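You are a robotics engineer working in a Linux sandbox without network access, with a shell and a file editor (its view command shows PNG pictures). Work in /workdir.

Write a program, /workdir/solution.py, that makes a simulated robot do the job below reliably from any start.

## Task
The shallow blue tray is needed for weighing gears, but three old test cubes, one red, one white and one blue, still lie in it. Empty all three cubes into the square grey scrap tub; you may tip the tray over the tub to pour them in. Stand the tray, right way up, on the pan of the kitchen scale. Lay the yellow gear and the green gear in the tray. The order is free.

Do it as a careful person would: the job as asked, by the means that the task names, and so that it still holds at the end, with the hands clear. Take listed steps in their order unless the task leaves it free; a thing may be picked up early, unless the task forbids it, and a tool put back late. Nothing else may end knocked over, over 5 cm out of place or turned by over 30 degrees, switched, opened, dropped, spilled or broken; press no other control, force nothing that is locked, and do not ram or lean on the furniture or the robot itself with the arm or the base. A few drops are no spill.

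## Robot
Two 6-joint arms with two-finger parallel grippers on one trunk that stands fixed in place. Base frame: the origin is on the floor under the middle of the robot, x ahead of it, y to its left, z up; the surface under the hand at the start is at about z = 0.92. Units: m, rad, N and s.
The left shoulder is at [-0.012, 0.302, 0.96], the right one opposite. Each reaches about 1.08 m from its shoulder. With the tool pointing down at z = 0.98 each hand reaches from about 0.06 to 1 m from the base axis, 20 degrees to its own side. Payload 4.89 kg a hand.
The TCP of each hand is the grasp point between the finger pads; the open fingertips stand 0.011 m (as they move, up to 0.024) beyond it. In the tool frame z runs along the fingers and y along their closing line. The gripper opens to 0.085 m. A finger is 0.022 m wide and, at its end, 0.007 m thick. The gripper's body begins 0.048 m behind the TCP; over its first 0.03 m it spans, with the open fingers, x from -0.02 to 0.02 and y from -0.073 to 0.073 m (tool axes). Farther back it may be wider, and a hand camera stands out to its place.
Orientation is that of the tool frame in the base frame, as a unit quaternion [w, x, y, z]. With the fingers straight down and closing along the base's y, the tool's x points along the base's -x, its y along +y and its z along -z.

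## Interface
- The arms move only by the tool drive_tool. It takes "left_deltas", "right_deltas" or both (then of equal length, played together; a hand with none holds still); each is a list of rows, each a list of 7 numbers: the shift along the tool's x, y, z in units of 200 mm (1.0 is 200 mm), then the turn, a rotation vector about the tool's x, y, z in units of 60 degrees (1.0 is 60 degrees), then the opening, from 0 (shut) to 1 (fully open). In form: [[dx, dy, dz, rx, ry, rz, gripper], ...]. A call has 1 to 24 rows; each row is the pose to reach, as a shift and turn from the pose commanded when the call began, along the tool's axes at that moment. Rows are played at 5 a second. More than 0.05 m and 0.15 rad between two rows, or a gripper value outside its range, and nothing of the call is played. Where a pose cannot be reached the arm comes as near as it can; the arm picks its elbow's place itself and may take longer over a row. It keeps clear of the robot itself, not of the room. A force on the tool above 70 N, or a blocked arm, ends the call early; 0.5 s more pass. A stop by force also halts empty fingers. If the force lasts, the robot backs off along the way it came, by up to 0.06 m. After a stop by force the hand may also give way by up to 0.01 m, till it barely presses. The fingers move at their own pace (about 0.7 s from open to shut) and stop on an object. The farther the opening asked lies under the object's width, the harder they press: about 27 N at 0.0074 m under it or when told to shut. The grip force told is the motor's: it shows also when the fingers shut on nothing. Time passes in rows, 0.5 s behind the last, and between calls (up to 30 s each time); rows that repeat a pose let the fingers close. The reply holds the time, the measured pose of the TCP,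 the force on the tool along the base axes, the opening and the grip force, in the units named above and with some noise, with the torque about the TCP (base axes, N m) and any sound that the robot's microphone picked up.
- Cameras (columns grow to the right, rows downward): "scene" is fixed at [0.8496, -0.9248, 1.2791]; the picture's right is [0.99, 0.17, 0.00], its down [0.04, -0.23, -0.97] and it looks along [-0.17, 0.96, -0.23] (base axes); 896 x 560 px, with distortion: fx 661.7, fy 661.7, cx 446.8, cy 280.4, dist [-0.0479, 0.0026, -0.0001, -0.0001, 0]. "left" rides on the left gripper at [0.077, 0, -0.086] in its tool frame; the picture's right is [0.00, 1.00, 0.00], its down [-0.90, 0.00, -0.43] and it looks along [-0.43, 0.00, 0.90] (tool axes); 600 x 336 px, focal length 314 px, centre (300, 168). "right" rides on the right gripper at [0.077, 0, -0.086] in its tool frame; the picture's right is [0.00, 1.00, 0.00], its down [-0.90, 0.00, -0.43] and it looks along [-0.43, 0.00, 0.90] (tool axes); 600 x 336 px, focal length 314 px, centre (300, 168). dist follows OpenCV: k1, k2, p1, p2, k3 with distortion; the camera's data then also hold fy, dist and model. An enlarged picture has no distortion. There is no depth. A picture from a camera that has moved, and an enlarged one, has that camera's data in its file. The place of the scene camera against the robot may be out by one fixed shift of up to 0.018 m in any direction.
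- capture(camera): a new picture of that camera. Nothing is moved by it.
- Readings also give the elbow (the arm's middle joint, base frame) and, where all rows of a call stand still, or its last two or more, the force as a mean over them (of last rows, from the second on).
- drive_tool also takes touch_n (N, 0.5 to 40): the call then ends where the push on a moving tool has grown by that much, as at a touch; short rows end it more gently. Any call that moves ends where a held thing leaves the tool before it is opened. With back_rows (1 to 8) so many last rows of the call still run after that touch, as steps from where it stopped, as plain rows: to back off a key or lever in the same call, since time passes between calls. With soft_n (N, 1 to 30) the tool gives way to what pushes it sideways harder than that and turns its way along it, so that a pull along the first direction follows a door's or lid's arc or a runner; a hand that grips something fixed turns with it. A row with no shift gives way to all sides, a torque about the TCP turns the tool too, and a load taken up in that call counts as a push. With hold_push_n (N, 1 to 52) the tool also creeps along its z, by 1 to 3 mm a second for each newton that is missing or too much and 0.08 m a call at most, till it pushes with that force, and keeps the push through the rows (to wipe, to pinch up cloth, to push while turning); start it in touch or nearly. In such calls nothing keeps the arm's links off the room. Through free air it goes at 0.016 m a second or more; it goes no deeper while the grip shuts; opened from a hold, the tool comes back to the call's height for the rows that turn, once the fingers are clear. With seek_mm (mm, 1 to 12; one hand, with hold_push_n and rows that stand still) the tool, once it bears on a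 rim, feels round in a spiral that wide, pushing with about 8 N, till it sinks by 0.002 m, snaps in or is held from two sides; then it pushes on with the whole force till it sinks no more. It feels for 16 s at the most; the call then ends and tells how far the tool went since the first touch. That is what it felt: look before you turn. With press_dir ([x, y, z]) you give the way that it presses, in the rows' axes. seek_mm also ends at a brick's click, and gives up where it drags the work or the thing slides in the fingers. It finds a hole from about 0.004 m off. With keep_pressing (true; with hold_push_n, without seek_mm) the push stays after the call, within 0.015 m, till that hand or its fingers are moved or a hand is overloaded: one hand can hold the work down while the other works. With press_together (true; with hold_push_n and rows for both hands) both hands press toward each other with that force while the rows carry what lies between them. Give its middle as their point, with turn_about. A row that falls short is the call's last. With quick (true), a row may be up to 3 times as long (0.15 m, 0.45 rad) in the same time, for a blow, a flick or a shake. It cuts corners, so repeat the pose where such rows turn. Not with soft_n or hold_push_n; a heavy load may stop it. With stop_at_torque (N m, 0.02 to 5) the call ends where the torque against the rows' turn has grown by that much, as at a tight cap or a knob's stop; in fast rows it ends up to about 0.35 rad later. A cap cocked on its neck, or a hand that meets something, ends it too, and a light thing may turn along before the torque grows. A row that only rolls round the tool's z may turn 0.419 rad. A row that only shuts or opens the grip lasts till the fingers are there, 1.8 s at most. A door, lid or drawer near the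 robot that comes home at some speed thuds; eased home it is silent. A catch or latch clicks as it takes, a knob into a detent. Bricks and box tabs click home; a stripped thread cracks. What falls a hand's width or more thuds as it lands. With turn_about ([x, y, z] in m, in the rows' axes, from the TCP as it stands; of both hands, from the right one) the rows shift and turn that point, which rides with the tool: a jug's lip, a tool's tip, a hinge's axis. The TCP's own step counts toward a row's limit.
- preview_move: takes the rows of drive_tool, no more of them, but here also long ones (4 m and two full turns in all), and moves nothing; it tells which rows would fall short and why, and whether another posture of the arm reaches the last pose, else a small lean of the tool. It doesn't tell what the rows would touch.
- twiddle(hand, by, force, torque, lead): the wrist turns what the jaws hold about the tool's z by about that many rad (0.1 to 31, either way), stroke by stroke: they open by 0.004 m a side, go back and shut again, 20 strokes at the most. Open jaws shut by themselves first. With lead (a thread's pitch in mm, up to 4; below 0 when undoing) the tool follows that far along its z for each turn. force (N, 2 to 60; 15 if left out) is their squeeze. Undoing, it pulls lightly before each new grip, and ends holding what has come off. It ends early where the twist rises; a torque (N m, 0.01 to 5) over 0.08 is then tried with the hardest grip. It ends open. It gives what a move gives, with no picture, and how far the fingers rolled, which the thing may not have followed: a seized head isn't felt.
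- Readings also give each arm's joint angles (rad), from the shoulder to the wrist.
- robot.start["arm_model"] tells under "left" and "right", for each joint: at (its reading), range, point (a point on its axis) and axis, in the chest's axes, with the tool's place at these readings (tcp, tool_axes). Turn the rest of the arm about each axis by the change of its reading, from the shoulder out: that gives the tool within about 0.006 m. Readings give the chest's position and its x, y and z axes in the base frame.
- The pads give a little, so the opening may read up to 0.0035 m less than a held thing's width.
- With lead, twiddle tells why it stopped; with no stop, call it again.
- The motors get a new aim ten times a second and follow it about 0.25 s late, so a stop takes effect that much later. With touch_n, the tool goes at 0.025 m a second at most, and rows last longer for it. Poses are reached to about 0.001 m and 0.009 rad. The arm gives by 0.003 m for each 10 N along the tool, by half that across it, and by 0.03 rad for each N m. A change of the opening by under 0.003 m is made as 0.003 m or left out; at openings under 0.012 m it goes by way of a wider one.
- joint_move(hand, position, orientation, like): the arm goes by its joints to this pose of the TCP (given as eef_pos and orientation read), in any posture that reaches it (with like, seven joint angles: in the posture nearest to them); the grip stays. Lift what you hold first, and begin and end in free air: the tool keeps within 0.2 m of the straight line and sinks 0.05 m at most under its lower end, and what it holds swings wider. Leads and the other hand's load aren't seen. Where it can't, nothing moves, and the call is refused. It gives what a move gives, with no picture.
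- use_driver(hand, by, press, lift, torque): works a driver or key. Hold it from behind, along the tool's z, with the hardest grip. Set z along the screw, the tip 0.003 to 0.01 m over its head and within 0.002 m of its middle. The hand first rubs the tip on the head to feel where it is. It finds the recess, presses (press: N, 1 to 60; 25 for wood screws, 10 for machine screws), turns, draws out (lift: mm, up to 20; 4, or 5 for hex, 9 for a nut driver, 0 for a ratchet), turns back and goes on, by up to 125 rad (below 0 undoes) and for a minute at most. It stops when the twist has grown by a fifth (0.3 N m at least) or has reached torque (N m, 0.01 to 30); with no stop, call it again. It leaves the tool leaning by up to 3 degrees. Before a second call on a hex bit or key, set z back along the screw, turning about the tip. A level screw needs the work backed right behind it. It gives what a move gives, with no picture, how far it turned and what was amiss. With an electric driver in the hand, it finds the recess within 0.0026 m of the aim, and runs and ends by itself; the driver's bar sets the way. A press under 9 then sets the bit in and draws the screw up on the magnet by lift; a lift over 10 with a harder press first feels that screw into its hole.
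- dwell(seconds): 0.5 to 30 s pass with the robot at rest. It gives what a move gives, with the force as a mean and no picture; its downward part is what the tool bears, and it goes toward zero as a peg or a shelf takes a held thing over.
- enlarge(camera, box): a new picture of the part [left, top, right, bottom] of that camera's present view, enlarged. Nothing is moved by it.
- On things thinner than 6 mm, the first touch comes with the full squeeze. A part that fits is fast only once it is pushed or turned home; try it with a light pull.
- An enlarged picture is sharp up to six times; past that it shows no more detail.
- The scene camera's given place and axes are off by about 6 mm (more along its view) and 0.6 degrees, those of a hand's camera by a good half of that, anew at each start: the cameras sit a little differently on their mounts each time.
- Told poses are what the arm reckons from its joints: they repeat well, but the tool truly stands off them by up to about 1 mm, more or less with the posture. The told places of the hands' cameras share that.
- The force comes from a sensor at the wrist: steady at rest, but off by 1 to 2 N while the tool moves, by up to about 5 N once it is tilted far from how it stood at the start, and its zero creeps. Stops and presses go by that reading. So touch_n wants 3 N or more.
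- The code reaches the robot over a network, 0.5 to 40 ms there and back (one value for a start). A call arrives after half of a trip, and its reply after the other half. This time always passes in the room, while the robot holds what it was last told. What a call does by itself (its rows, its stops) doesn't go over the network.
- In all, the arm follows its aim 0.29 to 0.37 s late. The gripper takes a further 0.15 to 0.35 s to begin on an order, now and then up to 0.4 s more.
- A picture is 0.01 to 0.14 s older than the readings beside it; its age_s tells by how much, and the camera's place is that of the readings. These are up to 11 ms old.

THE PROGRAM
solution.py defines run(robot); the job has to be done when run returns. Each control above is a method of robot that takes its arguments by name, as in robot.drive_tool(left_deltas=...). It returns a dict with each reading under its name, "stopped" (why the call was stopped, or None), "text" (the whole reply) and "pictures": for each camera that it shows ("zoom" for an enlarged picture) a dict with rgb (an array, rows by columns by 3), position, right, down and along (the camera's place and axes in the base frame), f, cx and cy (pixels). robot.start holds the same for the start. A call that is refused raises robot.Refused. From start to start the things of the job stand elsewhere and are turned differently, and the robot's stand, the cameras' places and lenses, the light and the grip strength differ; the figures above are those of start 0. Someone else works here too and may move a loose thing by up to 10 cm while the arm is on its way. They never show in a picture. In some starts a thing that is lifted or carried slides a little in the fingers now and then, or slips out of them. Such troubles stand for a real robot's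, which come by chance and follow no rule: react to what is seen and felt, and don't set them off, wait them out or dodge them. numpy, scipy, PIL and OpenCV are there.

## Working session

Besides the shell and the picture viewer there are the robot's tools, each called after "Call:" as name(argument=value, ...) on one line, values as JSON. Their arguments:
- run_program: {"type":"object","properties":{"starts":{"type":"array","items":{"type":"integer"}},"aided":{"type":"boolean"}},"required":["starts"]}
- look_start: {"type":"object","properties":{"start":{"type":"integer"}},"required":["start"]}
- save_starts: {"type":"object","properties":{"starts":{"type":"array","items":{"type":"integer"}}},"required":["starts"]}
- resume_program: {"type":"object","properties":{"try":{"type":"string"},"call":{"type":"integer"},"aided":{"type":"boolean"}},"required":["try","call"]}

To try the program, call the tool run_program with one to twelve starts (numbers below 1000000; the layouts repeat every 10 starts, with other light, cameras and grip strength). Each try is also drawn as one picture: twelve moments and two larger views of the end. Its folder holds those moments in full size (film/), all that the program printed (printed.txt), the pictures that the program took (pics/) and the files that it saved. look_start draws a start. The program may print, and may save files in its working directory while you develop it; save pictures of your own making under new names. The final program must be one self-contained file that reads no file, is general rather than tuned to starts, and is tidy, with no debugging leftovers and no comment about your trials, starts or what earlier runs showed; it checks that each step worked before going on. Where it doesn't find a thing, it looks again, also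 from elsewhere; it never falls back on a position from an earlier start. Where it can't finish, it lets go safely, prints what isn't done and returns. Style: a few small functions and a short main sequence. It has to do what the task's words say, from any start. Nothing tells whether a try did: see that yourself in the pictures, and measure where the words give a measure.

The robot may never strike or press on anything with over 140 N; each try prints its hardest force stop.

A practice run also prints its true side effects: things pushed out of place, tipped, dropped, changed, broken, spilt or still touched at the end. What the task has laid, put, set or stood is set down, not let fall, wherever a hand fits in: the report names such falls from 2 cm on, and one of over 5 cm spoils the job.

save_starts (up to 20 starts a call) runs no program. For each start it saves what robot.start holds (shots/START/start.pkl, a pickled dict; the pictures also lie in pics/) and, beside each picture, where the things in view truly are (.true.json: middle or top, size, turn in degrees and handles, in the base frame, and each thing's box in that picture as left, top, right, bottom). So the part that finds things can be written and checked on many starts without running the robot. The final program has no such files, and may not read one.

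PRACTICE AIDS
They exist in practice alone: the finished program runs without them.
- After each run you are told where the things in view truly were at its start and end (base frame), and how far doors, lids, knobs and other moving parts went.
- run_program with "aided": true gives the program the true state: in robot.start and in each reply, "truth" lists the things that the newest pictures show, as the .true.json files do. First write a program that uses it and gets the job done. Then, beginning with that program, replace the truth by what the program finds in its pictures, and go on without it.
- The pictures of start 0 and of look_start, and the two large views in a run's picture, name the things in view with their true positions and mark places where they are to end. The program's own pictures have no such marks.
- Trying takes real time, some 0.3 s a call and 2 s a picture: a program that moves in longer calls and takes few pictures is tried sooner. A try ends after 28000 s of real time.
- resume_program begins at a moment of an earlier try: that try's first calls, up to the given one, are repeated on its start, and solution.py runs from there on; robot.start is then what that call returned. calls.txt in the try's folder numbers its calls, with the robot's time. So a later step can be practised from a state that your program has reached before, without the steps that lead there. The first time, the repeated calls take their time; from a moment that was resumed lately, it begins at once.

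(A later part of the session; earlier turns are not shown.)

Call:
run_program(starts=[0,1,2,3,4,5,6,7,8,9,11,16], aided=true)

```text
start 0: the program ran to its end; ended at 22 s after 14 calls; force stops 0; side effects: none; picture: runs/003_start0/film.png
truly, at the start (base frame, m): test cube middle [0.565, -0.185, 0.934], turned -90.0 degrees; scrap tub middle [0.503, 0.004, 0.95], turned 157.0 degrees; test cube middle [0.515, -0.23, 0.934], turned -90.0 degrees; test cube middle [0.565, -0.275, 0.934], turned -90.0 degrees; parts tray middle [0.54, -0.23, 0.935], turned -90.0 degrees; kitchen scale pan top [0.808, 0.2, 0.938], turned -88.0 degrees; gear middle [0.875, -0.083, 0.928], turned -19.0 degrees; parts tray top [0.54, -0.23, 0.924], turned -90.0 degrees; gear middle [1.068, -0.216, 0.928], turned 69.0 degrees; support scrap middle [0.492, 0.011, 0.93], turned 169.0 degrees; support scrap middle [0.504, -0.023, 0.93], turned -171.0 degrees; support scrap middle [0.527, 0.015, 0.93], turned 149.0 degrees; sanding block middle [0.72, -0.26, 0.935], turned -5.0 degrees; kitchen scale tare button middle [0.706, 0.142, 0.939], slid to -0.0 (shut 0.0, open 0.002); hex key middle [0.7, 0.025, 0.922], turned -20.0 degrees; printed block middle [0.73, -0.16, 0.935], turned -96.0 degrees
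truly, at the end (base frame, m): test cube middle [0.565, -0.185, 0.934], turned -90.0 degrees; scrap tub middle [0.503, 0.004, 0.95], turned 157.0 degrees; test cube middle [0.515, -0.23, 0.934], turned -90.0 degrees; test cube middle [0.565, -0.275, 0.934], turned -90.0 degrees; parts tray middle [0.54, -0.23, 0.935], turned -90.0 degrees; kitchen scale pan top [0.808, 0.2, 0.938], turned -88.0 degrees; gear middle [0.875, -0.083, 0.928], turned -19.0 degrees; parts tray top [0.54, -0.23, 0.924], turned -90.0 degrees; gear middle [1.068, -0.216, 0.928], turned 69.0 degrees; kitchen scale tare button middle [0.706, 0.142, 0.939], slid to -0.0 (shut 0.0, open 0.002); kitchen scale middle [0.79, 0.2, 0.929], turned -88.0 degrees; hex key middle [0.7, 0.025, 0.922], turned -20.0 degrees; desiccant cup middle [0.78, -0.045, 0.958], turned -90.0 degrees; dryer start key middle [0.792, 0.387, 0.962], slid to -0.0 (shut 0.0, open 0.002); support scrap middle [0.492, 0.011, 0.93], turned 169.0 degrees; support scrap middle [0.504, -0.023, 0.93], turned -171.0 degrees
truly, parts that move: kitchen scale tare button slides from 0 (shut) to 2 (open) mm: -0 at the start, -0 to -0 on the way, -0 at the end; dryer start key slides from 0 (shut) to 2 (open) mm: -0 at the start, -0 to -0 on the way, -0 at the end; filament dryer lid turns from 0 (shut) to 100 (open) degrees: -0 at the start, -0 to -0 on the way, -0 at the end; dryer heat dial turns from -90 (shut) to 90 (open) degrees: -90 at the start, -90 to -90 on the way, -90 at the end
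left [0.35 0.5  1.25 0.   0.  ] t 2.8 None [-0.0004  0.      0.0002 -0.      0.002 ] [-0.737  1.639 -0.737] [ 0.705  1.635 -0.705]
right [ 0.5  -0.22  1.24  0.   -0.15] t 4.0 None [ 0.0002  0.0004  0.0002 -0.0017  0.0018] [0.138 1.23  0.138] [ 0.149  1.226 -0.148]
right [ 0.7  -0.42  1.22  1.2   0.  ] t 6.8 None [ 0.      0.0002 -0.0018 -0.0018  0.0034] [-0.211  0.949 -1.41 ] [-0.2    0.942  1.4  ]
right [ 0.74 -0.2   1.2   0.    0.1 ] t 9.4 None [-0.0009 -0.0003 -0.0005  0.0078  0.002 ] [0.129 0.843 0.12 ] [ 0.139  0.831 -0.138]
right [ 0.35 -0.5   1.25  0.    0.  ] t 12.6 None [-0.0014  0.0024 -0.0005 -0.002   0.008 ] [-0.738  1.644 -0.737] [-0.705  1.635  0.705]
left [ 0.5   0.18  1.24  0.   -0.15] t 15.8 None [ 0.0001  0.001  -0.0018 -0.0008 -0.0022] [0.216 1.189 0.215] [-0.226  1.182  0.224]
left [ 0.7   0.25  1.22  0.   -0.1 ] t 18.5 None [ 0.0002 -0.0005 -0.0004 -0.002  -0.002 ] [0.054 0.7   0.052] [-0.064  0.692  0.064]
left [ 0.7   0.15  1.22 -1.    0.1 ] t 21.5 None [ 0.0005 -0.0001  0.      0.0045  0.0039] [ 0.178  0.831 -0.815] [-0.19   0.822 -0.808]

start 1: the program ran to its end; ended at 20 s after 14 calls; force stops 0; side effects: none; picture: runs/003_start1/film.png
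truly, at the start (base frame, m): test cube middle [0.615, -0.135, 0.934], turned -90.0 degrees; scrap tub middle [0.511, 0.1, 0.95], turned 71.0 degrees; test cube middle [0.565, -0.18, 0.934], turned -90.0 degrees; test cube middle [0.615, -0.225, 0.934], turned -90.0 degrees; parts tray middle [0.59, -0.18, 0.935], turned -90.0 degrees; kitchen scale pan top [0.858, 0.25, 0.938], turned -88.0 degrees; gear middle [1.05, -0.297, 0.928], turned -161.0 degrees; parts tray top [0.59, -0.18, 0.924], turned -90.0 degrees; gear middle [1.004, -0.014, 0.928], turned 17.0 degrees; support scrap middle [0.485, 0.097, 0.93], turned 103.0 degrees; support scrap middle [0.517, 0.111, 0.93], turned 83.0 degrees; support scrap middle [0.524, 0.076, 0.93], turned 63.0 degrees; sanding block middle [0.77, -0.21, 0.935], turned -5.0 degrees; printed block middle [0.78, -0.11, 0.935], turned -96.0 degrees
truly, at the end (base frame, m): test cube middle [0.615, -0.135, 0.934], turned -90.0 degrees; scrap tub middle [0.511, 0.1, 0.95], turned 71.0 degrees; test cube middle [0.565, -0.18, 0.934], turned -90.0 degrees; test cube middle [0.615, -0.225, 0.934], turned -90.0 degrees; parts tray middle [0.59, -0.18, 0.935], turned -90.0 degrees; kitchen scale pan top [0.858, 0.25, 0.938], turned -88.0 degrees; gear middle [1.05, -0.297, 0.928], turned -161.0 degrees; parts tray top [0.59, -0.18, 0.924], turned -90.0 degrees; gear middle [1.004, -0.014, 0.928], turned 17.0 degrees; kitchen scale tare button middle [0.756, 0.192, 0.939], slid to -0.0 (shut 0.0, open 0.002); hex key middle [0.75, 0.075, 0.922], turned -20.0 degrees; desiccant cup middle [0.83, 0.005, 0.958], turned -90.0 degrees; kitchen scale middle [0.84, 0.25, 0.929], turned -88.0 degrees; support scrap middle [0.517, 0.111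, 0.93], turned 83.0 degrees; support scrap middle [0.524, 0.076, 0.93], turned 63.0 degrees; support scrap middle [0.485, 0.097, 0.93], turned 103.0 degrees
truly, parts that move: kitchen scale tare button slides from 0 (shut) to 2 (open) mm: -0 at the start, -0 to -0 on the way, -0 at the end; dryer start key slides from 0 (shut) to 2 (open) mm: -0 at the start, -0 to -0 on the way, -0 at the end; filament dryer lid turns from 0 (shut) to 100 (open) degrees: -0 at the start, -0 to -0 on the way, -0 at the end; dryer heat dial turns from -90 (shut) to 90 (open) degrees: -90 at the start, -90 to -90 on the way, -90 at the end
left [0.35 0.5  1.25 0.   0.  ] t 2.9 None [-0.0004  0.0002  0.0001  0.      0.    ] [-0.735  1.637 -0.735] [ 0.705  1.636 -0.705]
right [ 0.5  -0.22  1.24  0.   -0.15] t 4.0 None [ 0.     -0.0005  0.0003  0.0003  0.0038] [0.136 1.234 0.134] [ 0.149  1.227 -0.147]
right [ 0.7  -0.42  1.22  1.2   0.  ] t 6.7 None [-0.0005  0.0009 -0.0017 -0.0018  0.0045] [-0.213  0.949 -1.412] [-0.2    0.943  1.4  ]
right [ 0.74 -0.2   1.2   0.    0.1 ] t 9.4 None [-0.0001  0.0001 -0.001   0.0039 -0.002 ] [0.129 0.838 0.126] [ 0.139  0.832 -0.138]
right [ 0.35 -0.5   1.25  0.    0.  ] t 12.9 None [-0.0005  0.0007 -0.0008  0.002   0.002 ] [-0.733  1.642 -0.735] [-0.705  1.635  0.705]
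left [ 0.5   0.18  1.24  0.   -0.15] t 15.4 None [-0.0002 -0.0003 -0.0021 -0.0005 -0.0022] [0.216 1.19  0.213] [-0.227  1.182  0.224]
left [ 0.7   0.25  1.22  0.   -0.1 ] t 17.4 None [ 0.      0.0002  0.0009 -0.0018 -0.002 ] [0.052 0.695 0.051] [-0.064  0.694  0.064]
left [ 0.7   0.15  1.22 -1.    0.1 ] t 19.7 None [ 0.0008 -0.0003 -0.0004  0.0024 -0.    ] [ 0.182  0.833 -0.815] [-0.19   0.823 -0.808]

start 2: the program ran to its end; ended at 19 s after 14 calls; force stops 0; side effects: none; picture: runs/003_start2/film.png
truly, at the start (base frame, m): test cube middle [0.565, -0.135, 0.934], turned -90.0 degrees; scrap tub middle [0.548, 0.014, 0.95], turned -101.0 degrees; test cube middle [0.515, -0.18, 0.934], turned -90.0 degrees; test cube middle [0.565, -0.225, 0.934], turned -90.0 degrees; parts tray middle [0.54, -0.18, 0.935], turned -90.0 degrees; kitchen scale pan top [0.808, 0.25, 0.938], turned -88.0 degrees; gear middle [1.046, -0.169, 0.928], turned 169.0 degrees; parts tray top [0.54, -0.18, 0.924], turned -90.0 degrees; gear middle [0.862, 0.018, 0.928], turned -86.0 degrees; support scrap middle [0.532, 0.035, 0.93], turned -109.0 degrees; kitchen scale tare button middle [0.706, 0.192, 0.939], slid to -0.0 (shut 0.0, open 0.002); support scrap middle [0.574, 0.021, 0.93], turned -69.0 degrees; support scrap middle [0.544, 0.002, 0.93], turned -89.0 degrees; hex key middle [0.7, 0.075, 0.922], turned -20.0 degrees; kitchen scale middle [0.79, 0.25, 0.929], turned -88.0 degrees; desiccant cup middle [0.78, 0.005, 0.958], turned -90.0 degrees
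truly, at the end (base frame, m): test cube middle [0.565, -0.135, 0.934], turned -90.0 degrees; scrap tub middle [0.548, 0.014, 0.95], turned -101.0 degrees; test cube middle [0.515, -0.18, 0.934], turned -90.0 degrees; test cube middle [0.565, -0.225, 0.934], turned -90.0 degrees; parts tray middle [0.54, -0.18, 0.935], turned -90.0 degrees; kitchen scale pan top [0.808, 0.25, 0.938], turned -88.0 degrees; gear middle [1.046, -0.169, 0.928], turned 169.0 degrees; parts tray top [0.54, -0.18, 0.924], turned -90.0 degrees; gear middle [0.862, 0.018, 0.928], turned -86.0 degrees; kitchen scale tare button middle [0.706, 0.192, 0.939], slid to -0.0 (shut 0.0, open 0.002); hex key middle [0.7, 0.075, 0.922], turned -20.0 degrees; kitchen scale middle [0.79, 0.25, 0.929], turned -88.0 degrees; desiccant cup middle [0.78, 0.005, 0.958], turned -90.0 degrees; support scrap middle [0.574, 0.021, 0.93], turned -69.0 degrees; support scrap middle [0.532, 0.035, 0.93], turned -109.0 degrees; support scrap middle [0.544, 0.002, 0.93], turned -89.0 degrees
truly, parts that move: kitchen scale tare button slides from 0 (shut) to 2 (open) mm: -0 at the start, -0 to -0 on the way, -0 at the end; dryer start key slides from 0 (shut) to 2 (open) mm: -0 at the start, -0 to -0 on the way, -0 at the end
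left [0.35 0.5  1.25 0.   0.  ] t 2.5 None [-0.0004  0.     -0.0002 -0.002   0.004 ] [-0.735  1.639 -0.737] [ 0.706  1.636 -0.706]
right [ 0.5  -0.22  1.24  0.   -0.15] t 3.8 None [-0.0001  0.      0.      0.002  -0.0022] [0.134 1.23  0.131] [ 0.149  1.228 -0.148]
right [ 0.7  -0.42  1.22  1.2   0.  ] t 6.5 None [-0.0005 -0.0005  0.0013 -0.0018 -0.0011] [-0.211  0.948 -1.408] [-0.2    0.944  1.4  ]
right [ 0.74 -0.2   1.2   0.    0.1 ] t 9.2 None [-0.0002  0.0003  0.0001 -0.0022  0.002 ] [0.131 0.843 0.131] [ 0.139  0.833 -0.138]
right [ 0.35 -0.5   1.25  0.    0.  ] t 12.5 None [ 0.0008 -0.001  -0.0022  0.006   0.006 ] [-0.738  1.646 -0.744] [-0.705  1.636  0.705]
left [ 0.5   0.18  1.24  0.   -0.15] t 15.0 None [ 0.001  -0.0001 -0.0015 -0.0005 -0.0002] [0.215 1.189 0.213] [-0.226  1.183  0.224]
left [ 0.7   0.25  1.22  0.   -0.1 ] t 16.9 None [-0.0006  0.0007 -0.0006 -0.0019 -0.006 ] [0.052 0.695 0.051] [-0.064  0.695  0.064]
left [ 0.7   0.15  1.22 -1.    0.1 ] t 19.2 None [ 0.0002 -0.0003 -0.0007 -0.0022  0.0036] [ 0.18   0.84  -0.819] [-0.19   0.824 -0.808]

start 3: the program ran to its end; ended at 20 s after 14 calls; force stops 0; side effects: none; picture: runs/003_start3/film.png
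truly, at the start (base frame, m): test cube middle [0.415, -0.085, 0.934], turned -90.0 degrees; scrap tub middle [0.428, 0.162, 0.95], turned 129.0 degrees; test cube middle [0.365, -0.13, 0.934], turned -90.0 degrees; test cube middle [0.415, -0.175, 0.934], turned -90.0 degrees; parts tray middle [0.39, -0.13, 0.935], turned -90.0 degrees; kitchen scale pan top [0.658, 0.301, 0.938], turned -88.0 degrees; gear middle [0.884, -0.239, 0.928], turned 100.0 degrees; parts tray top [0.39, -0.13, 0.924], turned -90.0 degrees; gear middle [0.902, -0.074, 0.928], turned 155.0 degrees; kitchen scale tare button middle [0.556, 0.242, 0.939], slid to -0.0 (shut 0.0, open 0.002); support scrap middle [0.455, 0.16, 0.93], turned 121.0 degrees; hex key middle [0.55, 0.125, 0.922], turned -20.0 degrees; support scrap middle [0.421, 0.173, 0.93], turned 141.0 degrees; desiccant cup middle [0.63, 0.055, 0.958], turned -90.0 degrees; kitchen scale middle [0.64, 0.3, 0.929], turned -88.0 degrees; printed block middle [0.58, -0.06, 0.935], turned -96.0 degrees
truly, at the end (base frame, m): test cube middle [0.415, -0.085, 0.934], turned -90.0 degrees; scrap tub middle [0.428, 0.162, 0.95], turned 129.0 degrees; test cube middle [0.365, -0.13, 0.934], turned -90.0 degrees; test cube middle [0.415, -0.175, 0.934], turned -90.0 degrees; parts tray middle [0.39, -0.13, 0.935], turned -90.0 degrees; kitchen scale pan top [0.658, 0.301, 0.938], turned -88.0 degrees; gear middle [0.884, -0.239, 0.928], turned 100.0 degrees; parts tray top [0.39, -0.13, 0.924], turned -90.0 degrees; gear middle [0.902, -0.074, 0.928], turned 155.0 degrees; desiccant cup middle [0.63, 0.055, 0.958], turned -90.0 degrees; kitchen scale tare button middle [0.556, 0.242, 0.939], slid to -0.0 (shut 0.0, open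 0.002); kitchen scale middle [0.64, 0.3, 0.929], turned -88.0 degrees; hex key middle [0.55, 0.125, 0.922], turned -20.0 degrees; jar lid middle [0.96, 0.04, 1.024], turned -90.0 degrees; filament spool middle [0.92, 0.21, 0.953], turned -75.0 degrees; gear middle [0.69, -0.06, 0.928], turned -90.0 degrees
truly, parts that move: kitchen scale tare button slides from 0 (shut) to 2 (open) mm: -0 at the start, -0 to -0 on the way, -0 at the end; dryer start key slides from 0 (shut) to 2 (open) mm: -0 at the start, -0 to -0 on the way, -0 at the end; dryer heat dial turns from -90 (shut) to 90 (open) degrees: -90 at the start, -90 to -90 on the way, -90 at the end; spray bottle trigger turns from 0 (shut) to 20 (open) degrees: -0 at the start, -0 to -0 on the way, -0 at the end
left [0.35 0.5  1.25 0.   0.  ] t 2.7 None [-0.0005 -0.0004 -0.0002 -0.      0.002 ] [-0.733  1.641 -0.733] [ 0.705  1.635 -0.705]
right [ 0.5  -0.22  1.24  0.   -0.15] t 4.2 None [-0.0001 -0.0002  0.0002  0.0003 -0.0022] [0.136 1.229 0.134] [ 0.149  1.227 -0.148]
right [ 0.7  -0.42  1.22  1.2   0.  ] t 7.0 None [-0.0007  0.0004 -0.0002  0.0026  0.0062] [-0.213  0.949 -1.415] [-0.2    0.943  1.4  ]
right [ 0.74 -0.2   1.2   0.    0.1 ] t 9.7 None [ 0.001  -0.0006 -0.001  -0.0045  0.002 ] [0.131 0.838 0.134] [ 0.139  0.832 -0.138]
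right [ 0.35 -0.5   1.25  0.    0.  ] t 13.0 None [ 0.0008 -0.0003 -0.0026  0.002   0.006 ] [-0.738  1.648 -0.74 ] [-0.705  1.635  0.705]
left [ 0.5   0.18  1.24  0.   -0.15] t 15.5 None [-0.0001 -0.0002 -0.0014 -0.0005 -0.0002] [0.215 1.189 0.213] [-0.226  1.182  0.224]
left [ 0.7   0.25  1.22  0.   -0.1 ] t 17.4 None [ 0.0004  0.0004  0.0001 -0.0016 -0.006 ] [0.051 0.693 0.047] [-0.064  0.693  0.064]
left [ 0.7   0.15  1.22 -1.    0.1 ] t 19.7 None [ 0.0003  0.     -0.0002 -0.0021 -0.0045] [ 0.183  0.831 -0.815] [-0.19   0.823 -0.808]

start 4: the program ran to its end; ended at 19 s after 14 calls; force stops 0; side effects: none; picture: runs/003_start4/film.png
truly, at the start (base frame, m): test cube middle [0.565, -0.135, 0.934], turned -90.0 degrees; scrap tub middle [0.474, 0.254, 0.95], turned -22.0 degrees; test cube middle [0.515, -0.18, 0.934], turned -90.0 degrees; test cube middle [0.565, -0.225, 0.934], turned -90.0 degrees; parts tray middle [0.54, -0.18, 0.935], turned -90.0 degrees; kitchen scale pan top [0.808, 0.25, 0.938], turned -88.0 degrees; gear middle [0.84, -0.226, 0.928], turned -72.0 degrees; parts tray top [0.54, -0.18, 0.924], turned -90.0 degrees; gear middle [1.041, -0.122, 0.928], turned 74.0 degrees; support scrap middle [0.45, 0.242, 0.93], turned -30.0 degrees; support scrap middle [0.485, 0.247, 0.93], turned -10.0 degrees; support scrap middle [0.472, 0.28, 0.93], turned 10.0 degrees; kitchen scale tare button middle [0.706, 0.192, 0.939], slid to -0.0 (shut 0.0, open 0.002); hex key middle [0.7, 0.075, 0.922], turned -20.0 degrees
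truly, at the end (base frame, m): test cube middle [0.565, -0.135, 0.934], turned -90.0 degrees; scrap tub middle [0.474, 0.254, 0.95], turned -22.0 degrees; test cube middle [0.515, -0.18, 0.934], turned -90.0 degrees; test cube middle [0.565, -0.225, 0.934], turned -90.0 degrees; parts tray middle [0.54, -0.18, 0.935], turned -90.0 degrees; kitchen scale pan top [0.808, 0.25, 0.938], turned -88.0 degrees; gear middle [0.84, -0.226, 0.928], turned -72.0 degrees; parts tray top [0.54, -0.18, 0.924], turned -90.0 degrees; gear middle [1.041, -0.122, 0.928], turned 74.0 degrees; kitchen scale tare button middle [0.706, 0.192, 0.939], slid to -0.0 (shut 0.0, open 0.002); hex key middle [0.7, 0.075, 0.922], turned -20.0 degrees; kitchen scale middle [0.79, 0.25, 0.929], turned -88.0 degrees; desiccant cup middle [0.78, 0.005, 0.958], turned -90.0 degrees; support scrap middle [0.485, 0.247, 0.93], turned -10.0 degrees; printed block middle [0.73, -0.11, 0.935], turned -96.0 degrees; support scrap middle [0.472, 0.28, 0.93], turned 10.0 degrees
truly, parts that move: kitchen scale tare button slides from 0 (shut) to 2 (open) mm: -0 at the start, -0 to -0 on the way, -0 at the end; dryer start key slides from 0 (shut) to 2 (open) mm: -0 at the start, -0 to -0 on the way, -0 at the end
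left [0.35 0.5  1.25 0.   0.  ] t 2.5 None [-0.0011 -0.0006  0.0003 -0.002   0.002 ] [-0.737  1.639 -0.738] [ 0.705  1.635 -0.705]
right [ 0.5  -0.22  1.24  0.   -0.15] t 3.7 None [-0.0002 -0.0003  0.0003  0.0002 -0.0042] [0.136 1.229 0.134] [ 0.149  1.226 -0.148]
right [ 0.7  -0.42  1.22  1.2   0.  ] t 6.3 None [-0.0006  0.0008  0.0002  0.001   0.0066] [-0.213  0.955 -1.414] [-0.2    0.942  1.4  ]
right [ 0.74 -0.2   1.2   0.    0.1 ] t 9.0 None [ 0.001  -0.0006 -0.0014 -0.0021  0.002 ] [0.127 0.84  0.129] [ 0.139  0.83  -0.138]
right [ 0.35 -0.5   1.25  0.    0.  ] t 12.3 None [-0.0001  0.0004  0.0024  0.      0.    ] [-0.73   1.632 -0.73 ] [-0.704  1.635  0.704]
left [ 0.5   0.18  1.24  0.   -0.15] t 14.7 None [ 0.0005  0.0006 -0.0017 -0.0008 -0.0042] [0.216 1.185 0.215] [-0.226  1.182  0.224]
left [ 0.7   0.25  1.22  0.   -0.1 ] t 16.6 None [ 0.0002  0.0012 -0.0002  0.0044 -0.002 ] [0.049 0.698 0.052] [-0.064  0.692  0.064]
left [ 0.7   0.15  1.22 -1.    0.1 ] t 18.8 None [-0.0002  0.0002  0.     -0.0065 -0.0001] [ 0.182  0.834 -0.822] [-0.189  0.822 -0.808]

start 5: the program ran to its end; ended at 19 s after 14 calls; force stops 0; side effects: none; picture: runs/003_start5/film.png
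truly, at the start (base frame, m): test cube middle [0.515, -0.135, 0.934], turned -90.0 degrees; scrap tub middle [0.469, 0.265, 0.95], turned 112.0 degrees; test cube middle [0.465, -0.18, 0.934], turned -90.0 degrees; test cube middle [0.515, -0.225, 0.934], turned -90.0 degrees; parts tray middle [0.49, -0.18, 0.935], turned -90.0 degrees; kitchen scale pan top [0.758, 0.25, 0.938], turned -88.0 degrees; gear middle [1.035, -0.214, 0.928], turned 35.0 degrees; parts tray top [0.49, -0.18, 0.924], turned -90.0 degrees; gear middle [0.958, -0.122, 0.928], turned 161.0 degrees; support scrap middle [0.451, 0.245, 0.93], turned 144.0 degrees; support scrap middle [0.494, 0.255, 0.93], turned 104.0 degrees; support scrap middle [0.466, 0.278, 0.93], turned 124.0 degrees; kitchen scale tare button middle [0.656, 0.192, 0.939], slid to -0.0 (shut 0.0, open 0.002); hex key middle [0.65, 0.075, 0.922], turned -20.0 degrees; sanding block middle [0.67, -0.21, 0.935], turned -5.0 degrees; desiccant cup middle [0.73, 0.005, 0.958], turned -90.0 degrees
truly, at the end (base frame, m): test cube middle [0.515, -0.135, 0.934], turned -90.0 degrees; scrap tub middle [0.469, 0.265, 0.95], turned 112.0 degrees; test cube middle [0.465, -0.18, 0.934], turned -90.0 degrees; test cube middle [0.515, -0.225, 0.934], turned -90.0 degrees; parts tray middle [0.49, -0.18, 0.935], turned -90.0 degrees; kitchen scale pan top [0.758, 0.25, 0.938], turned -88.0 degrees; gear middle [1.035, -0.214, 0.928], turned 35.0 degrees; parts tray top [0.49, -0.18, 0.924], turned -90.0 degrees; gear middle [0.958, -0.122, 0.928], turned 161.0 degrees; kitchen scale tare button middle [0.656, 0.192, 0.939], slid to -0.0 (shut 0.0, open 0.002); kitchen scale middle [0.74, 0.25, 0.929], turned -88.0 degrees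; desiccant cup middle [0.73, 0.005, 0.958], turned -90.0 degrees; hex key middle [0.65, 0.075, 0.922], turned -20.0 degrees; printed block middle [0.68, -0.11, 0.935], turned -96.0 degrees; dryer start key middle [0.742, 0.437, 0.962], slid to -0.0 (shut 0.0, open 0.002); support scrap middle [0.466, 0.278, 0.93], turned 124.0 degrees
truly, parts that move: kitchen scale tare button slides from 0 (shut) to 2 (open) mm: -0 at the start, -0 to -0 on the way, -0 at the end; spray bottle trigger turns from 0 (shut) to 20 (open) degrees: -0 at the start, -0 to -0 on the way, -0 at the end; dryer start key slides from 0 (shut) to 2 (open) mm: -0 at the start, -0 to -0 on the way, -0 at the end; filament dryer lid turns from 0 (shut) to 100 (open) degrees: -0 at the start, -0 to -0 on the way, -0 at the end
left [0.35 0.5  1.25 0.   0.  ] t 2.7 None [-0.0007 -0.0003 -0.0004 -0.      0.002 ] [-0.737  1.641 -0.737] [ 0.704  1.635 -0.704]
right [ 0.5  -0.22  1.24  0.   -0.15] t 3.8 None [-0.0001  0.0008  0.0002  0.0018 -0.0002] [0.134 1.23  0.133] [ 0.149  1.227 -0.147]
right [ 0.7  -0.42  1.22  1.2   0.  ] t 6.5 None [ 0.0002 -0.0013  0.      0.0026 -0.0005] [-0.213  0.944 -1.415] [-0.2    0.943  1.4  ]
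right [ 0.74 -0.2   1.2   0.    0.1 ] t 9.1 None [ 0.0007  0.0003 -0.0002 -0.0082  0.002 ] [0.131 0.838 0.138] [ 0.139  0.832 -0.138]
right [ 0.35 -0.5   1.25  0.    0.  ] t 12.4 None [ 0.0004 -0.0015 -0.0007  0.002   0.006 ] [-0.742  1.641 -0.744] [-0.705  1.635  0.705]
left [ 0.5   0.18  1.24  0.   -0.15] t 15.0 None [ 0.0004 -0.0004 -0.0012 -0.0003 -0.0042] [0.215 1.185 0.211] [-0.227  1.182  0.224]
left [ 0.7   0.25  1.22  0.   -0.1 ] t 16.9 None [ 0.0001  0.0011  0.0002 -0.0021 -0.002 ] [0.052 0.696 0.051] [-0.064  0.693  0.064]
left [ 0.7   0.15  1.22 -1.    0.1 ] t 19.2 None [ 0.0007 -0.0001  0.0003 -0.0024  0.0011] [ 0.18   0.829 -0.819] [-0.19   0.823 -0.808]

start 6: the program ran to its end; ended at 19 s after 14 calls; force stops 0; side effects: none; picture: runs/003_start6/film.png
truly, at the start (base frame, m): test cube middle [0.565, -0.135, 0.934], turned -90.0 degrees; scrap tub middle [0.593, 0.277, 0.95], turned -17.0 degrees; test cube middle [0.515, -0.18, 0.934], turned -90.0 degrees; test cube middle [0.565, -0.225, 0.934], turned -90.0 degrees; parts tray middle [0.54, -0.18, 0.935], turned -90.0 degrees; kitchen scale pan top [0.808, 0.251, 0.938], turned -88.0 degrees; gear middle [0.857, -0.216, 0.928], turned 8.0 degrees; parts tray top [0.54, -0.18, 0.924], turned -90.0 degrees; gear middle [0.94, -0.046, 0.928], turned 54.0 degrees; sanding block middle [0.72, -0.21, 0.935], turned -5.0 degrees; support scrap middle [0.605, 0.272, 0.93], turned -5.0 degrees; support scrap middle [0.589, 0.303, 0.93], turned 15.0 degrees
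truly, at the end (base frame, m): test cube middle [0.565, -0.135, 0.934], turned -90.0 degrees; scrap tub middle [0.593, 0.277, 0.95], turned -17.0 degrees; test cube middle [0.515, -0.18, 0.934], turned -90.0 degrees; test cube middle [0.565, -0.225, 0.934], turned -90.0 degrees; parts tray middle [0.54, -0.18, 0.935], turned -90.0 degrees; kitchen scale pan top [0.808, 0.251, 0.938], turned -88.0 degrees; gear middle [0.857, -0.216, 0.928], turned 8.0 degrees; parts tray top [0.54, -0.18, 0.924], turned -90.0 degrees; gear middle [0.94, -0.046, 0.928], turned 54.0 degrees; kitchen scale tare button middle [0.706, 0.192, 0.939], slid to -0.0 (shut 0.0, open 0.002); hex key middle [0.7, 0.075, 0.922], turned -20.0 degrees; kitchen scale middle [0.79, 0.25, 0.929], turned -88.0 degrees; desiccant cup middle [0.78, 0.005, 0.958], turned -90.0 degrees; support scrap middle [0.589, 0.303, 0.93], turned 15.0 degrees; printed block middle [0.73, -0.11, 0.935], turned -96.0 degrees; dryer start key middle [0.792, 0.437, 0.962], slid to -0.0 (shut 0.0, open 0.002)
truly, parts that move: spray bottle trigger turns from 0 (shut) to 20 (open) degrees: -0 at the start, -0 to -0 on the way, -0 at the end; kitchen scale tare button slides from 0 (shut) to 2 (open) mm: -0 at the start, -0 to -0 on the way, -0 at the end; dryer start key slides from 0 (shut) to 2 (open) mm: -0 at the start, -0 to -0 on the way, -0 at the end
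left [0.35 0.5  1.25 0.   0.  ] t 2.7 None [ 0.0002 -0.0003 -0.0003 -0.      0.002 ] [-0.733  1.639 -0.733] [ 0.705  1.635 -0.705]
right [ 0.5  -0.22  1.24  0.   -0.15] t 4.0 None [-0.0003 -0.0001 -0.0004  0.0003  0.0038] [0.136 1.236 0.136] [ 0.149  1.227 -0.148]
right [ 0.7  -0.42  1.22  1.2   0.  ] t 6.7 None [ 0.0007  0.0004 -0.0009  0.001   0.005 ] [-0.213  0.948 -1.414] [-0.2    0.943  1.4  ]
right [ 0.74 -0.2   1.2   0.    0.1 ] t 9.4 None [-0.0002  0.0003 -0.0011 -0.0022 -0.002 ] [0.131 0.838 0.131] [ 0.139  0.832 -0.138]
right [ 0.35 -0.5   1.25  0.    0.  ] t 12.6 None [ 0.     -0.0012 -0.0001  0.006   0.006 ] [-0.738  1.641 -0.744] [-0.705  1.635  0.705]
left [ 0.5   0.18  1.24  0.   -0.15] t 15.1 None [-0.0003  0.0004 -0.0015 -0.0006 -0.0042] [0.216 1.187 0.215] [-0.226  1.182  0.224]
left [ 0.7   0.25  1.22  0.   -0.1 ] t 17.0 None [ 0.0006  0.0001  0.0003 -0.0017  0.002 ] [0.051 0.703 0.049] [-0.064  0.693  0.064]
left [ 0.7   0.15  1.22 -1.    0.1 ] t 19.3 None [-0.0001 -0.0005  0.0004  0.0004 -0.0044] [ 0.182  0.827 -0.817] [-0.19   0.823 -0.808]

start 7: the program ran to its end; ended at 20 s after 14 calls; force stops 0; side effects: none; picture: runs/003_start7/film.png
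truly, at the start (base frame, m): test cube middle [0.515, -0.135, 0.934], turned -90.0 degrees; scrap tub middle [0.487, 0.124, 0.95], turned -2.0 degrees; test cube middle [0.465, -0.18, 0.934], turned -90.0 degrees; test cube middle [0.515, -0.225, 0.934], turned -90.0 degrees; parts tray middle [0.49, -0.18, 0.935], turned -90.0 degrees; kitchen scale pan top [0.758, 0.251, 0.938], turned -88.0 degrees; gear middle [0.997, -0.177, 0.928], turned -161.0 degrees; parts tray top [0.49, -0.18, 0.924], turned -90.0 degrees; gear middle [0.892, -0.063, 0.928], turned -62.0 degrees; support scrap middle [0.469, 0.105, 0.93], turned -10.0 degrees; support scrap middle [0.476, 0.148, 0.93], turned 30.0 degrees; support scrap middle [0.5, 0.122, 0.93], turned 10.0 degrees; hex key middle [0.65, 0.075, 0.922], turned -20.0 degrees; kitchen scale tare button middle [0.656, 0.192, 0.939], slid to -0.0 (shut 0.0, open 0.002)
truly, at the end (base frame, m): test cube middle [0.515, -0.135, 0.934], turned -90.0 degrees; scrap tub middle [0.487, 0.124, 0.95], turned -2.0 degrees; test cube middle [0.465, -0.18, 0.934], turned -90.0 degrees; test cube middle [0.515, -0.225, 0.934], turned -90.0 degrees; parts tray middle [0.49, -0.18, 0.935], turned -90.0 degrees; kitchen scale pan top [0.758, 0.251, 0.938], turned -88.0 degrees; gear middle [0.997, -0.177, 0.928], turned -161.0 degrees; parts tray top [0.49, -0.18, 0.924], turned -90.0 degrees; gear middle [0.892, -0.063, 0.928], turned -62.0 degrees; kitchen scale tare button middle [0.656, 0.192, 0.939], slid to -0.0 (shut 0.0, open 0.002); kitchen scale middle [0.74, 0.25, 0.929], turned -88.0 degrees; desiccant cup middle [0.73, 0.005, 0.958], turned -90.0 degrees; hex key middle [0.65, 0.075, 0.922], turned -20.0 degrees;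 support scrap middle [0.476, 0.148, 0.93], turned 30.0 degrees; printed block middle [0.68, -0.11, 0.935], turned -96.0 degrees; dryer start key middle [0.742, 0.437, 0.962], slid to -0.0 (shut 0.0, open 0.002)
truly, parts that move: kitchen scale tare button slides from 0 (shut) to 2 (open) mm: -0 at the start, -0 to -0 on the way, -0 at the end; dryer start key slides from 0 (shut) to 2 (open) mm: -0 at the start, -0 to -0 on the way, -0 at the end; filament dryer lid turns from 0 (shut) to 100 (open) degrees: -0 at the start, -0 to -0 on the way, -0 at the end
left [0.35 0.5  1.25 0.   0.  ] t 2.9 None [-0.0005 -0.0002 -0.0001 -0.002   0.002 ] [-0.735  1.639 -0.737] [ 0.704  1.636 -0.704]
right [ 0.5  -0.22  1.24  0.   -0.15] t 4.5 None [ 0.0006 -0.0002  0.0002  0.002  -0.0002] [0.134 1.23  0.133] [ 0.149  1.228 -0.147]
right [ 0.7  -0.42  1.22  1.2   0.  ] t 7.3 None [-0.001  -0.001  -0.0007  0.001  -0.0005] [-0.213  0.949 -1.414] [-0.2    0.943  1.4  ]
right [ 0.74 -0.2   1.2   0.    0.1 ] t 10.0 None [ 0.0006  0.0009  0.0005 -0.0061  0.    ] [0.131 0.831 0.134] [ 0.139  0.832 -0.138]
right [ 0.35 -0.5   1.25  0.    0.  ] t 13.3 None [ 0.0002 -0.001  -0.0014  0.002   0.006 ] [-0.738  1.644 -0.742] [-0.705  1.636  0.705]
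left [ 0.5   0.18  1.24  0.   -0.15] t 15.9 None [ 0.0011  0.0006 -0.0016 -0.0026 -0.0022] [0.216 1.187 0.213] [-0.227  1.182  0.224]
left [ 0.7   0.25  1.22  0.   -0.1 ] t 17.8 None [-0.0002  0.0002 -0.0004  0.004  -0.002 ] [0.052 0.7   0.056] [-0.065  0.693  0.064]
left [ 0.7   0.15  1.22 -1.    0.1 ] t 20.0 None [ 0.0001  0.0008  0.0001 -0.0027  0.0039] [ 0.176  0.831 -0.826] [-0.19   0.823 -0.808]

start 8: the program ran to its end; ended at 20 s after 14 calls; force stops 0; side effects: none; picture: runs/003_start8/film.png
truly, at the start (base frame, m): test cube middle [0.515, -0.185, 0.934], turned -90.0 degrees; scrap tub middle [0.488, 0.046, 0.95], turned -54.0 degrees; test cube middle [0.465, -0.23, 0.934], turned -90.0 degrees; test cube middle [0.515, -0.275, 0.934], turned -90.0 degrees; parts tray middle [0.49, -0.23, 0.935], turned -90.0 degrees; kitchen scale pan top [0.758, 0.201, 0.938], turned -88.0 degrees; gear middle [1.023, -0.24, 0.928], turned 150.0 degrees; parts tray top [0.49, -0.23, 0.924], turned -90.0 degrees; gear middle [0.831, -0.006, 0.928], turned -163.0 degrees; support scrap middle [0.462, 0.049, 0.93], turned -62.0 degrees; support scrap middle [0.494, 0.034, 0.93], turned -42.0 degrees; support scrap middle [0.501, 0.069, 0.93], turned -22.0 degrees; kitchen scale tare button middle [0.656, 0.142, 0.939], slid to -0.0 (shut 0.0, open 0.002); sanding block middle [0.67, -0.26, 0.935], turned -5.0 degrees; hex key middle [0.65, 0.025, 0.922], turned -20.0 degrees; printed block middle [0.68, -0.16, 0.935], turned -96.0 degrees
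truly, at the end (base frame, m): test cube middle [0.515, -0.185, 0.934], turned -90.0 degrees; scrap tub middle [0.488, 0.046, 0.95], turned -54.0 degrees; test cube middle [0.465, -0.23, 0.934], turned -90.0 degrees; test cube middle [0.515, -0.275, 0.934], turned -90.0 degrees; parts tray middle [0.49, -0.23, 0.935], turned -90.0 degrees; kitchen scale pan top [0.758, 0.201, 0.938], turned -88.0 degrees; gear middle [1.023, -0.24, 0.928], turned 150.0 degrees; parts tray top [0.49, -0.23, 0.924], turned -90.0 degrees; gear middle [0.831, -0.006, 0.928], turned -163.0 degrees; kitchen scale tare button middle [0.656, 0.142, 0.939], slid to -0.0 (shut 0.0, open 0.002); kitchen scale middle [0.74, 0.2, 0.929], turned -88.0 degrees; hex key middle [0.65, 0.025, 0.922], turned -20.0 degrees; desiccant cup middle [0.73, -0.045, 0.958], turned -90.0 degrees; dryer start key middle [0.742, 0.387, 0.962], slid to -0.0 (shut 0.0, open 0.002); support scrap middle [0.501, 0.069, 0.93], turned -22.0 degrees; support scrap middle [0.494, 0.034, 0.93], turned -42.0 degrees
truly, parts that move: kitchen scale tare button slides from 0 (shut) to 2 (open) mm: -0 at the start, -0 to -0 on the way, -0 at the end; dryer start key slides from 0 (shut) to 2 (open) mm: -0 at the start, -0 to -0 on the way, -0 at the end; filament dryer lid turns from 0 (shut) to 100 (open) degrees: -0 at the start, -0 to -0 on the way, -0 at the end; dryer heat dial turns from -90 (shut) to 90 (open) degrees: -90 at the start, -90 to -90 on the way, -90 at the end
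left [0.35 0.5  1.25 0.   0.  ] t 2.9 None [-0.0005 -0.0002 -0.0004 -0.      0.002 ] [-0.735  1.641 -0.735] [ 0.705  1.635 -0.705]
right [ 0.5  -0.22  1.24  0.   -0.15] t 4.3 None [-0.0001 -0.0002  0.0001 -0.002  -0.0022] [0.134 1.23  0.134] [ 0.149  1.227 -0.148]
right [ 0.7  -0.42  1.22  1.2   0.  ] t 7.0 None [0.0001 0.0007 0.0005 0.001  0.0061] [-0.211  0.949 -1.414] [-0.2    0.943  1.4  ]
right [ 0.74 -0.2   1.2   0.    0.1 ] t 9.8 None [ 0.0002 -0.0002 -0.0013  0.0037 -0.002 ] [0.131 0.836 0.126] [ 0.139  0.832 -0.138]
right [ 0.35 -0.5   1.25  0.    0.  ] t 13.1 None [-0.0007  0.0018 -0.001  -0.006   0.004 ] [-0.735  1.642 -0.728] [-0.705  1.635  0.705]
left [ 0.5   0.18  1.24  0.   -0.15] t 15.6 None [ 0.0008  0.0001 -0.0013 -0.0003 -0.0002] [0.215 1.189 0.213] [-0.226  1.182  0.224]
left [ 0.7   0.25  1.22  0.   -0.1 ] t 17.6 None [-0.0001  0.0001 -0.0005 -0.0021 -0.004 ] [0.054 0.696 0.052] [-0.064  0.693  0.064]
left [ 0.7   0.15  1.22 -1.    0.1 ] t 19.9 None [ 0.0004  0.0003  0.0002 -0.0008  0.003 ] [ 0.176  0.829 -0.822] [-0.19   0.823 -0.808]

start 9: the program ran to its end; ended at 19 s after 14 calls; force stops 0; side effects: none; picture: runs/003_start9/film.png
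truly, at the start (base frame, m): test cube middle [0.515, -0.135, 0.934], turned -90.0 degrees; scrap tub middle [0.407, 0.217, 0.95], turned 58.0 degrees; test cube middle [0.465, -0.18, 0.934], turned -90.0 degrees; test cube middle [0.515, -0.225, 0.934], turned -90.0 degrees; parts tray middle [0.49, -0.18, 0.935], turned -90.0 degrees; kitchen scale pan top [0.758, 0.25, 0.938], turned -88.0 degrees; gear middle [0.834, -0.022, 0.928], turned -38.0 degrees; parts tray top [0.49, -0.18, 0.924], turned -90.0 degrees; gear middle [1.029, -0.134, 0.928], turned 117.0 degrees; support scrap middle [0.414, 0.191, 0.93], turned 50.0 degrees; support scrap middle [0.415, 0.227, 0.93], turned 70.0 degrees; support scrap middle [0.381, 0.22, 0.93], turned 90.0 degrees; sanding block middle [0.67, -0.21, 0.935], turned -5.0 degrees; kitchen scale tare button middle [0.656, 0.192, 0.939], slid to -0.0 (shut 0.0, open 0.002); hex key middle [0.65, 0.075, 0.922], turned -20.0 degrees; printed block middle [0.68, -0.11, 0.935], turned -96.0 degrees
truly, at the end (base frame, m): test cube middle [0.515, -0.135, 0.934], turned -90.0 degrees; scrap tub middle [0.407, 0.217, 0.95], turned 58.0 degrees; test cube middle [0.465, -0.18, 0.934], turned -90.0 degrees; test cube middle [0.515, -0.225, 0.934], turned -90.0 degrees; parts tray middle [0.49, -0.18, 0.935], turned -90.0 degrees; kitchen scale pan top [0.758, 0.25, 0.938], turned -88.0 degrees; gear middle [0.834, -0.022, 0.928], turned -38.0 degrees; parts tray top [0.49, -0.18, 0.924], turned -90.0 degrees; gear middle [1.029, -0.134, 0.928], turned 117.0 degrees; kitchen scale tare button middle [0.656, 0.192, 0.939], slid to -0.0 (shut 0.0, open 0.002); kitchen scale middle [0.74, 0.25, 0.929], turned -88.0 degrees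; desiccant cup middle [0.73, 0.005, 0.958], turned -90.0 degrees; hex key middle [0.65, 0.075, 0.922], turned -20.0 degrees; printed block middle [0.68, -0.11, 0.935], turned -96.0 degrees; dryer start key middle [0.742, 0.437, 0.962], slid to -0.0 (shut 0.0, open 0.002); gear middle [0.79, -0.11, 0.928], turned -90.0 degrees
truly, parts that move: kitchen scale tare button slides from 0 (shut) to 2 (open) mm: -0 at the start, -0 to -0 on the way, -0 at the end; dryer start key slides from 0 (shut) to 2 (open) mm: -0 at the start, -0 to -0 on the way, -0 at the end; filament dryer lid turns from 0 (shut) to 100 (open) degrees: -0 at the start, -0 to -0 on the way, -0 at the end
left [0.35 0.5  1.25 0.   0.  ] t 2.7 None [-0.0012  0.0002  0.0001 -0.002   0.    ] [-0.738  1.639 -0.738] [ 0.705  1.635 -0.705]
right [ 0.5  -0.22  1.24  0.   -0.15] t 3.8 None [ 0.      0.0003 -0.0004  0.0001  0.0038] [0.136 1.236 0.134] [ 0.149  1.227 -0.147]
right [ 0.7  -0.42  1.22  1.2   0.  ] t 6.5 None [ 0.0001  0.0002 -0.0006  0.0026  0.0034] [-0.213  0.946 -1.414] [-0.2    0.943  1.4  ]
right [ 0.74 -0.2   1.2   0.    0.1 ] t 9.4 None [ 0.0005  0.0002 -0.001  -0.0022  0.    ] [0.131 0.84  0.133] [ 0.139  0.832 -0.138]
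right [ 0.35 -0.5   1.25  0.    0.  ] t 12.7 None [-0.0001 -0.0004 -0.0001  0.004   0.006 ] [-0.74   1.641 -0.744] [-0.705  1.635  0.705]
left [ 0.5   0.18  1.24  0.   -0.15] t 15.2 None [ 0.0012  0.0002 -0.0017  0.006  -0.0022] [0.211 1.187 0.216] [-0.227  1.182  0.224]
left [ 0.7   0.25  1.22  0.   -0.1 ] t 17.1 None [ 0.0008 -0.0002  0.0007 -0.0039  0.002 ] [0.054 0.696 0.051] [-0.064  0.693  0.064]
left [ 0.7   0.15  1.22 -1.    0.1 ] t 19.4 None [-0.0001  0.0001 -0.0001  0.0021 -0.0079] [ 0.182  0.822 -0.815] [-0.19   0.823 -0.808]

start 11: the program ran to its end; ended at 19 s after 14 calls; force stops 0; side effects: none; picture: runs/003_start11/film.png
truly, at the start (base frame, m): test cube middle [0.615, -0.135, 0.934], turned -90.0 degrees; scrap tub middle [0.511, 0.1, 0.95], turned 71.0 degrees; test cube middle [0.565, -0.18, 0.934], turned -90.0 degrees; test cube middle [0.615, -0.225, 0.934], turned -90.0 degrees; parts tray middle [0.59, -0.18, 0.935], turned -90.0 degrees; kitchen scale pan top [0.858, 0.25, 0.938], turned -88.0 degrees; gear middle [1.05, -0.297, 0.928], turned -161.0 degrees; parts tray top [0.59, -0.18, 0.924], turned -90.0 degrees; gear middle [1.004, -0.014, 0.928], turned 17.0 degrees; support scrap middle [0.485, 0.097, 0.93], turned 103.0 degrees; support scrap middle [0.517, 0.111, 0.93], turned 83.0 degrees; sanding block middle [0.77, -0.21, 0.935], turned -5.0 degrees; support scrap middle [0.524, 0.076, 0.93], turned 63.0 degrees; printed block middle [0.78, -0.11, 0.935], turned -96.0 degrees
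truly, at the end (base frame, m): test cube middle [0.615, -0.135, 0.934], turned -90.0 degrees; scrap tub middle [0.511, 0.1, 0.95], turned 71.0 degrees; test cube middle [0.565, -0.18, 0.934], turned -90.0 degrees; test cube middle [0.615, -0.225, 0.934], turned -90.0 degrees; parts tray middle [0.59, -0.18, 0.935], turned -90.0 degrees; kitchen scale pan top [0.858, 0.25, 0.938], turned -88.0 degrees; gear middle [1.05, -0.297, 0.928], turned -161.0 degrees; parts tray top [0.59, -0.18, 0.924], turned -90.0 degrees; gear middle [1.004, -0.014, 0.928], turned 17.0 degrees; kitchen scale tare button middle [0.756, 0.192, 0.939], slid to -0.0 (shut 0.0, open 0.002); hex key middle [0.75, 0.075, 0.922], turned -20.0 degrees; desiccant cup middle [0.83, 0.005, 0.958], turned -90.0 degrees; kitchen scale middle [0.84, 0.25, 0.929], turned -88.0 degrees; support scrap middle [0.517, 0.111, 0.93], turned 83.0 degrees; support scrap middle [0.524, 0.076, 0.93], turned 63.0 degrees; support scrap middle [0.485, 0.097, 0.93], turned 103.0 degrees
truly, parts that move: kitchen scale tare button slides from 0 (shut) to 2 (open) mm: -0 at the start, -0 to -0 on the way, -0 at the end; dryer start key slides from 0 (shut) to 2 (open) mm: -0 at the start, -0 to -0 on the way, -0 at the end; filament dryer lid turns from 0 (shut) to 100 (open) degrees: -0 at the start, -0 to -0 on the way, -0 at the end; dryer heat dial turns from -90 (shut) to 90 (open) degrees: -90 at the start, -90 to -90 on the way, -90 at the end
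left [0.35 0.5  1.25 0.   0.  ] t 2.7 None [-0.0004 -0.0004 -0.0001 -0.      0.002 ] [-0.735  1.639 -0.735] [ 0.706  1.635 -0.706]
right [ 0.5  -0.22  1.24  0.   -0.15] t 3.8 None [-0.0002  0.0003 -0.0001  0.0018  0.0038] [0.136 1.236 0.133] [ 0.149  1.227 -0.148]
right [ 0.7  -0.42  1.22  1.2   0.  ] t 6.5 None [-0.0002 -0.0002 -0.0006 -0.0018 -0.0022] [-0.211  0.946 -1.408] [-0.2    0.944  1.4  ]
right [ 0.74 -0.2   1.2   0.    0.1 ] t 9.2 None [ 0.0001  0.     -0.0004  0.0019 -0.002 ] [0.129 0.834 0.127] [ 0.139  0.833 -0.139]
right [ 0.35 -0.5   1.25  0.    0.  ] t 12.5 None [-0.001   0.0013 -0.0013  0.002   0.01  ] [-0.737  1.648 -0.738] [-0.705  1.635  0.705]
left [ 0.5   0.18  1.24  0.   -0.15] t 15.0 None [-0.0001 -0.0002 -0.002  -0.0006 -0.0062] [0.216 1.187 0.213] [-0.226  1.183  0.224]
left [ 0.7   0.25  1.22  0.   -0.1 ] t 16.9 None [ 0.0002  0.0008  0.0006 -0.0017 -0.    ] [0.051 0.7   0.047] [-0.064  0.694  0.064]
left [ 0.7   0.15  1.22 -1.    0.1 ] t 19.2 None [ 0.0005 -0.0006  0.0008  0.0004  0.0001] [ 0.182  0.827 -0.817] [-0.19   0.824 -0.808]

start 16: the program ran to its end; ended at 19 s after 14 calls; force stops 0; side effects: none; picture: runs/003_start16/film.png
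truly, at the start (base frame, m): test cube middle [0.565, -0.135, 0.934], turned -90.0 degrees; scrap tub middle [0.593, 0.277, 0.95], turned -17.0 degrees; test cube middle [0.515, -0.18, 0.934], turned -90.0 degrees; test cube middle [0.565, -0.225, 0.934], turned -90.0 degrees; parts tray middle [0.54, -0.18, 0.935], turned -90.0 degrees; kitchen scale pan top [0.808, 0.25, 0.938], turned -88.0 degrees; gear middle [0.857, -0.216, 0.928], turned 8.0 degrees; parts tray top [0.54, -0.18, 0.924], turned -90.0 degrees; gear middle [0.94, -0.046, 0.928], turned 54.0 degrees; support scrap middle [0.57, 0.263, 0.93], turned -25.0 degrees; support scrap middle [0.605, 0.271, 0.93], turned -5.0 degrees; support scrap middle [0.589, 0.303, 0.93], turned 15.0 degrees; kitchen scale tare button middle [0.706, 0.192, 0.939], slid to -0.0 (shut 0.0, open 0.002); hex key middle [0.7, 0.075, 0.922], turned -20.0 degrees; sanding block middle [0.72, -0.21, 0.935], turned -5.0 degrees
truly, at the end (base frame, m): test cube middle [0.565, -0.135, 0.934], turned -90.0 degrees; scrap tub middle [0.593, 0.277, 0.95], turned -17.0 degrees; test cube middle [0.515, -0.18, 0.934], turned -90.0 degrees; test cube middle [0.565, -0.225, 0.934], turned -90.0 degrees; parts tray middle [0.54, -0.18, 0.935], turned -90.0 degrees; kitchen scale pan top [0.808, 0.25, 0.938], turned -88.0 degrees; gear middle [0.857, -0.216, 0.928], turned 8.0 degrees; parts tray top [0.54, -0.18, 0.924], turned -90.0 degrees; gear middle [0.94, -0.046, 0.928], turned 54.0 degrees; kitchen scale tare button middle [0.706, 0.192, 0.939], slid to -0.0 (shut 0.0, open 0.002); hex key middle [0.7, 0.075, 0.922], turned -20.0 degrees; kitchen scale middle [0.79, 0.25, 0.929], turned -88.0 degrees; desiccant cup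 middle [0.78, 0.005, 0.958], turned -90.0 degrees; printed block middle [0.73, -0.11, 0.935], turned -96.0 degrees; dryer start key middle [0.792, 0.437, 0.962], slid to -0.0 (shut 0.0, open 0.002); gear middle [0.84, -0.11, 0.928], turned -90.0 degrees
truly, parts that move: kitchen scale tare button slides from 0 (shut) to 2 (open) mm: -0 at the start, -0 to -0 on the way, -0 at the end; dryer start key slides from 0 (shut) to 2 (open) mm: -0 at the start, -0 to -0 on the way, -0 at the end
left [0.35 0.5  1.25 0.   0.  ] t 2.5 None [-0.0007 -0.0009 -0.0003 -0.      0.004 ] [-0.735  1.641 -0.735] [ 0.705  1.635 -0.705]
right [ 0.5  -0.22  1.24  0.   -0.15] t 3.7 None [-0.0006  0.0002  0.0006  0.0001  0.0018] [0.136 1.23  0.134] [ 0.149  1.227 -0.148]
right [ 0.7  -0.42  1.22  1.2   0.  ] t 6.3 None [ 0.0002 -0.0004 -0.0011  0.001   0.005 ] [-0.215  0.951 -1.414] [-0.2    0.943  1.4  ]
right [ 0.74 -0.2   1.2   0.    0.1 ] t 9.0 None [ 0.0005  0.0001 -0.0009 -0.0023 -0.004 ] [0.131 0.831 0.131] [ 0.139  0.832 -0.138]
right [ 0.35 -0.5   1.25  0.    0.  ] t 12.3 None [-0.0003 -0.0005 -0.0024 -0.002   0.006 ] [-0.74   1.648 -0.738] [-0.705  1.635  0.705]
left [ 0.5   0.18  1.24  0.   -0.15] t 14.7 None [ 0.0006  0.0002 -0.0023 -0.0009 -0.0042] [0.218 1.185 0.216] [-0.226  1.182  0.224]
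left [ 0.7   0.25  1.22  0.   -0.1 ] t 16.6 None [-0.0006  0.001   0.     -0.0037 -0.002 ] [0.051 0.7   0.047] [-0.064  0.693  0.064]
left [ 0.7   0.15  1.22 -1.    0.1 ] t 18.8 None [ 0.001   0.0001 -0.0003  0.0091  0.0002] [ 0.18   0.827 -0.81 ] [-0.19   0.823 -0.808]
```

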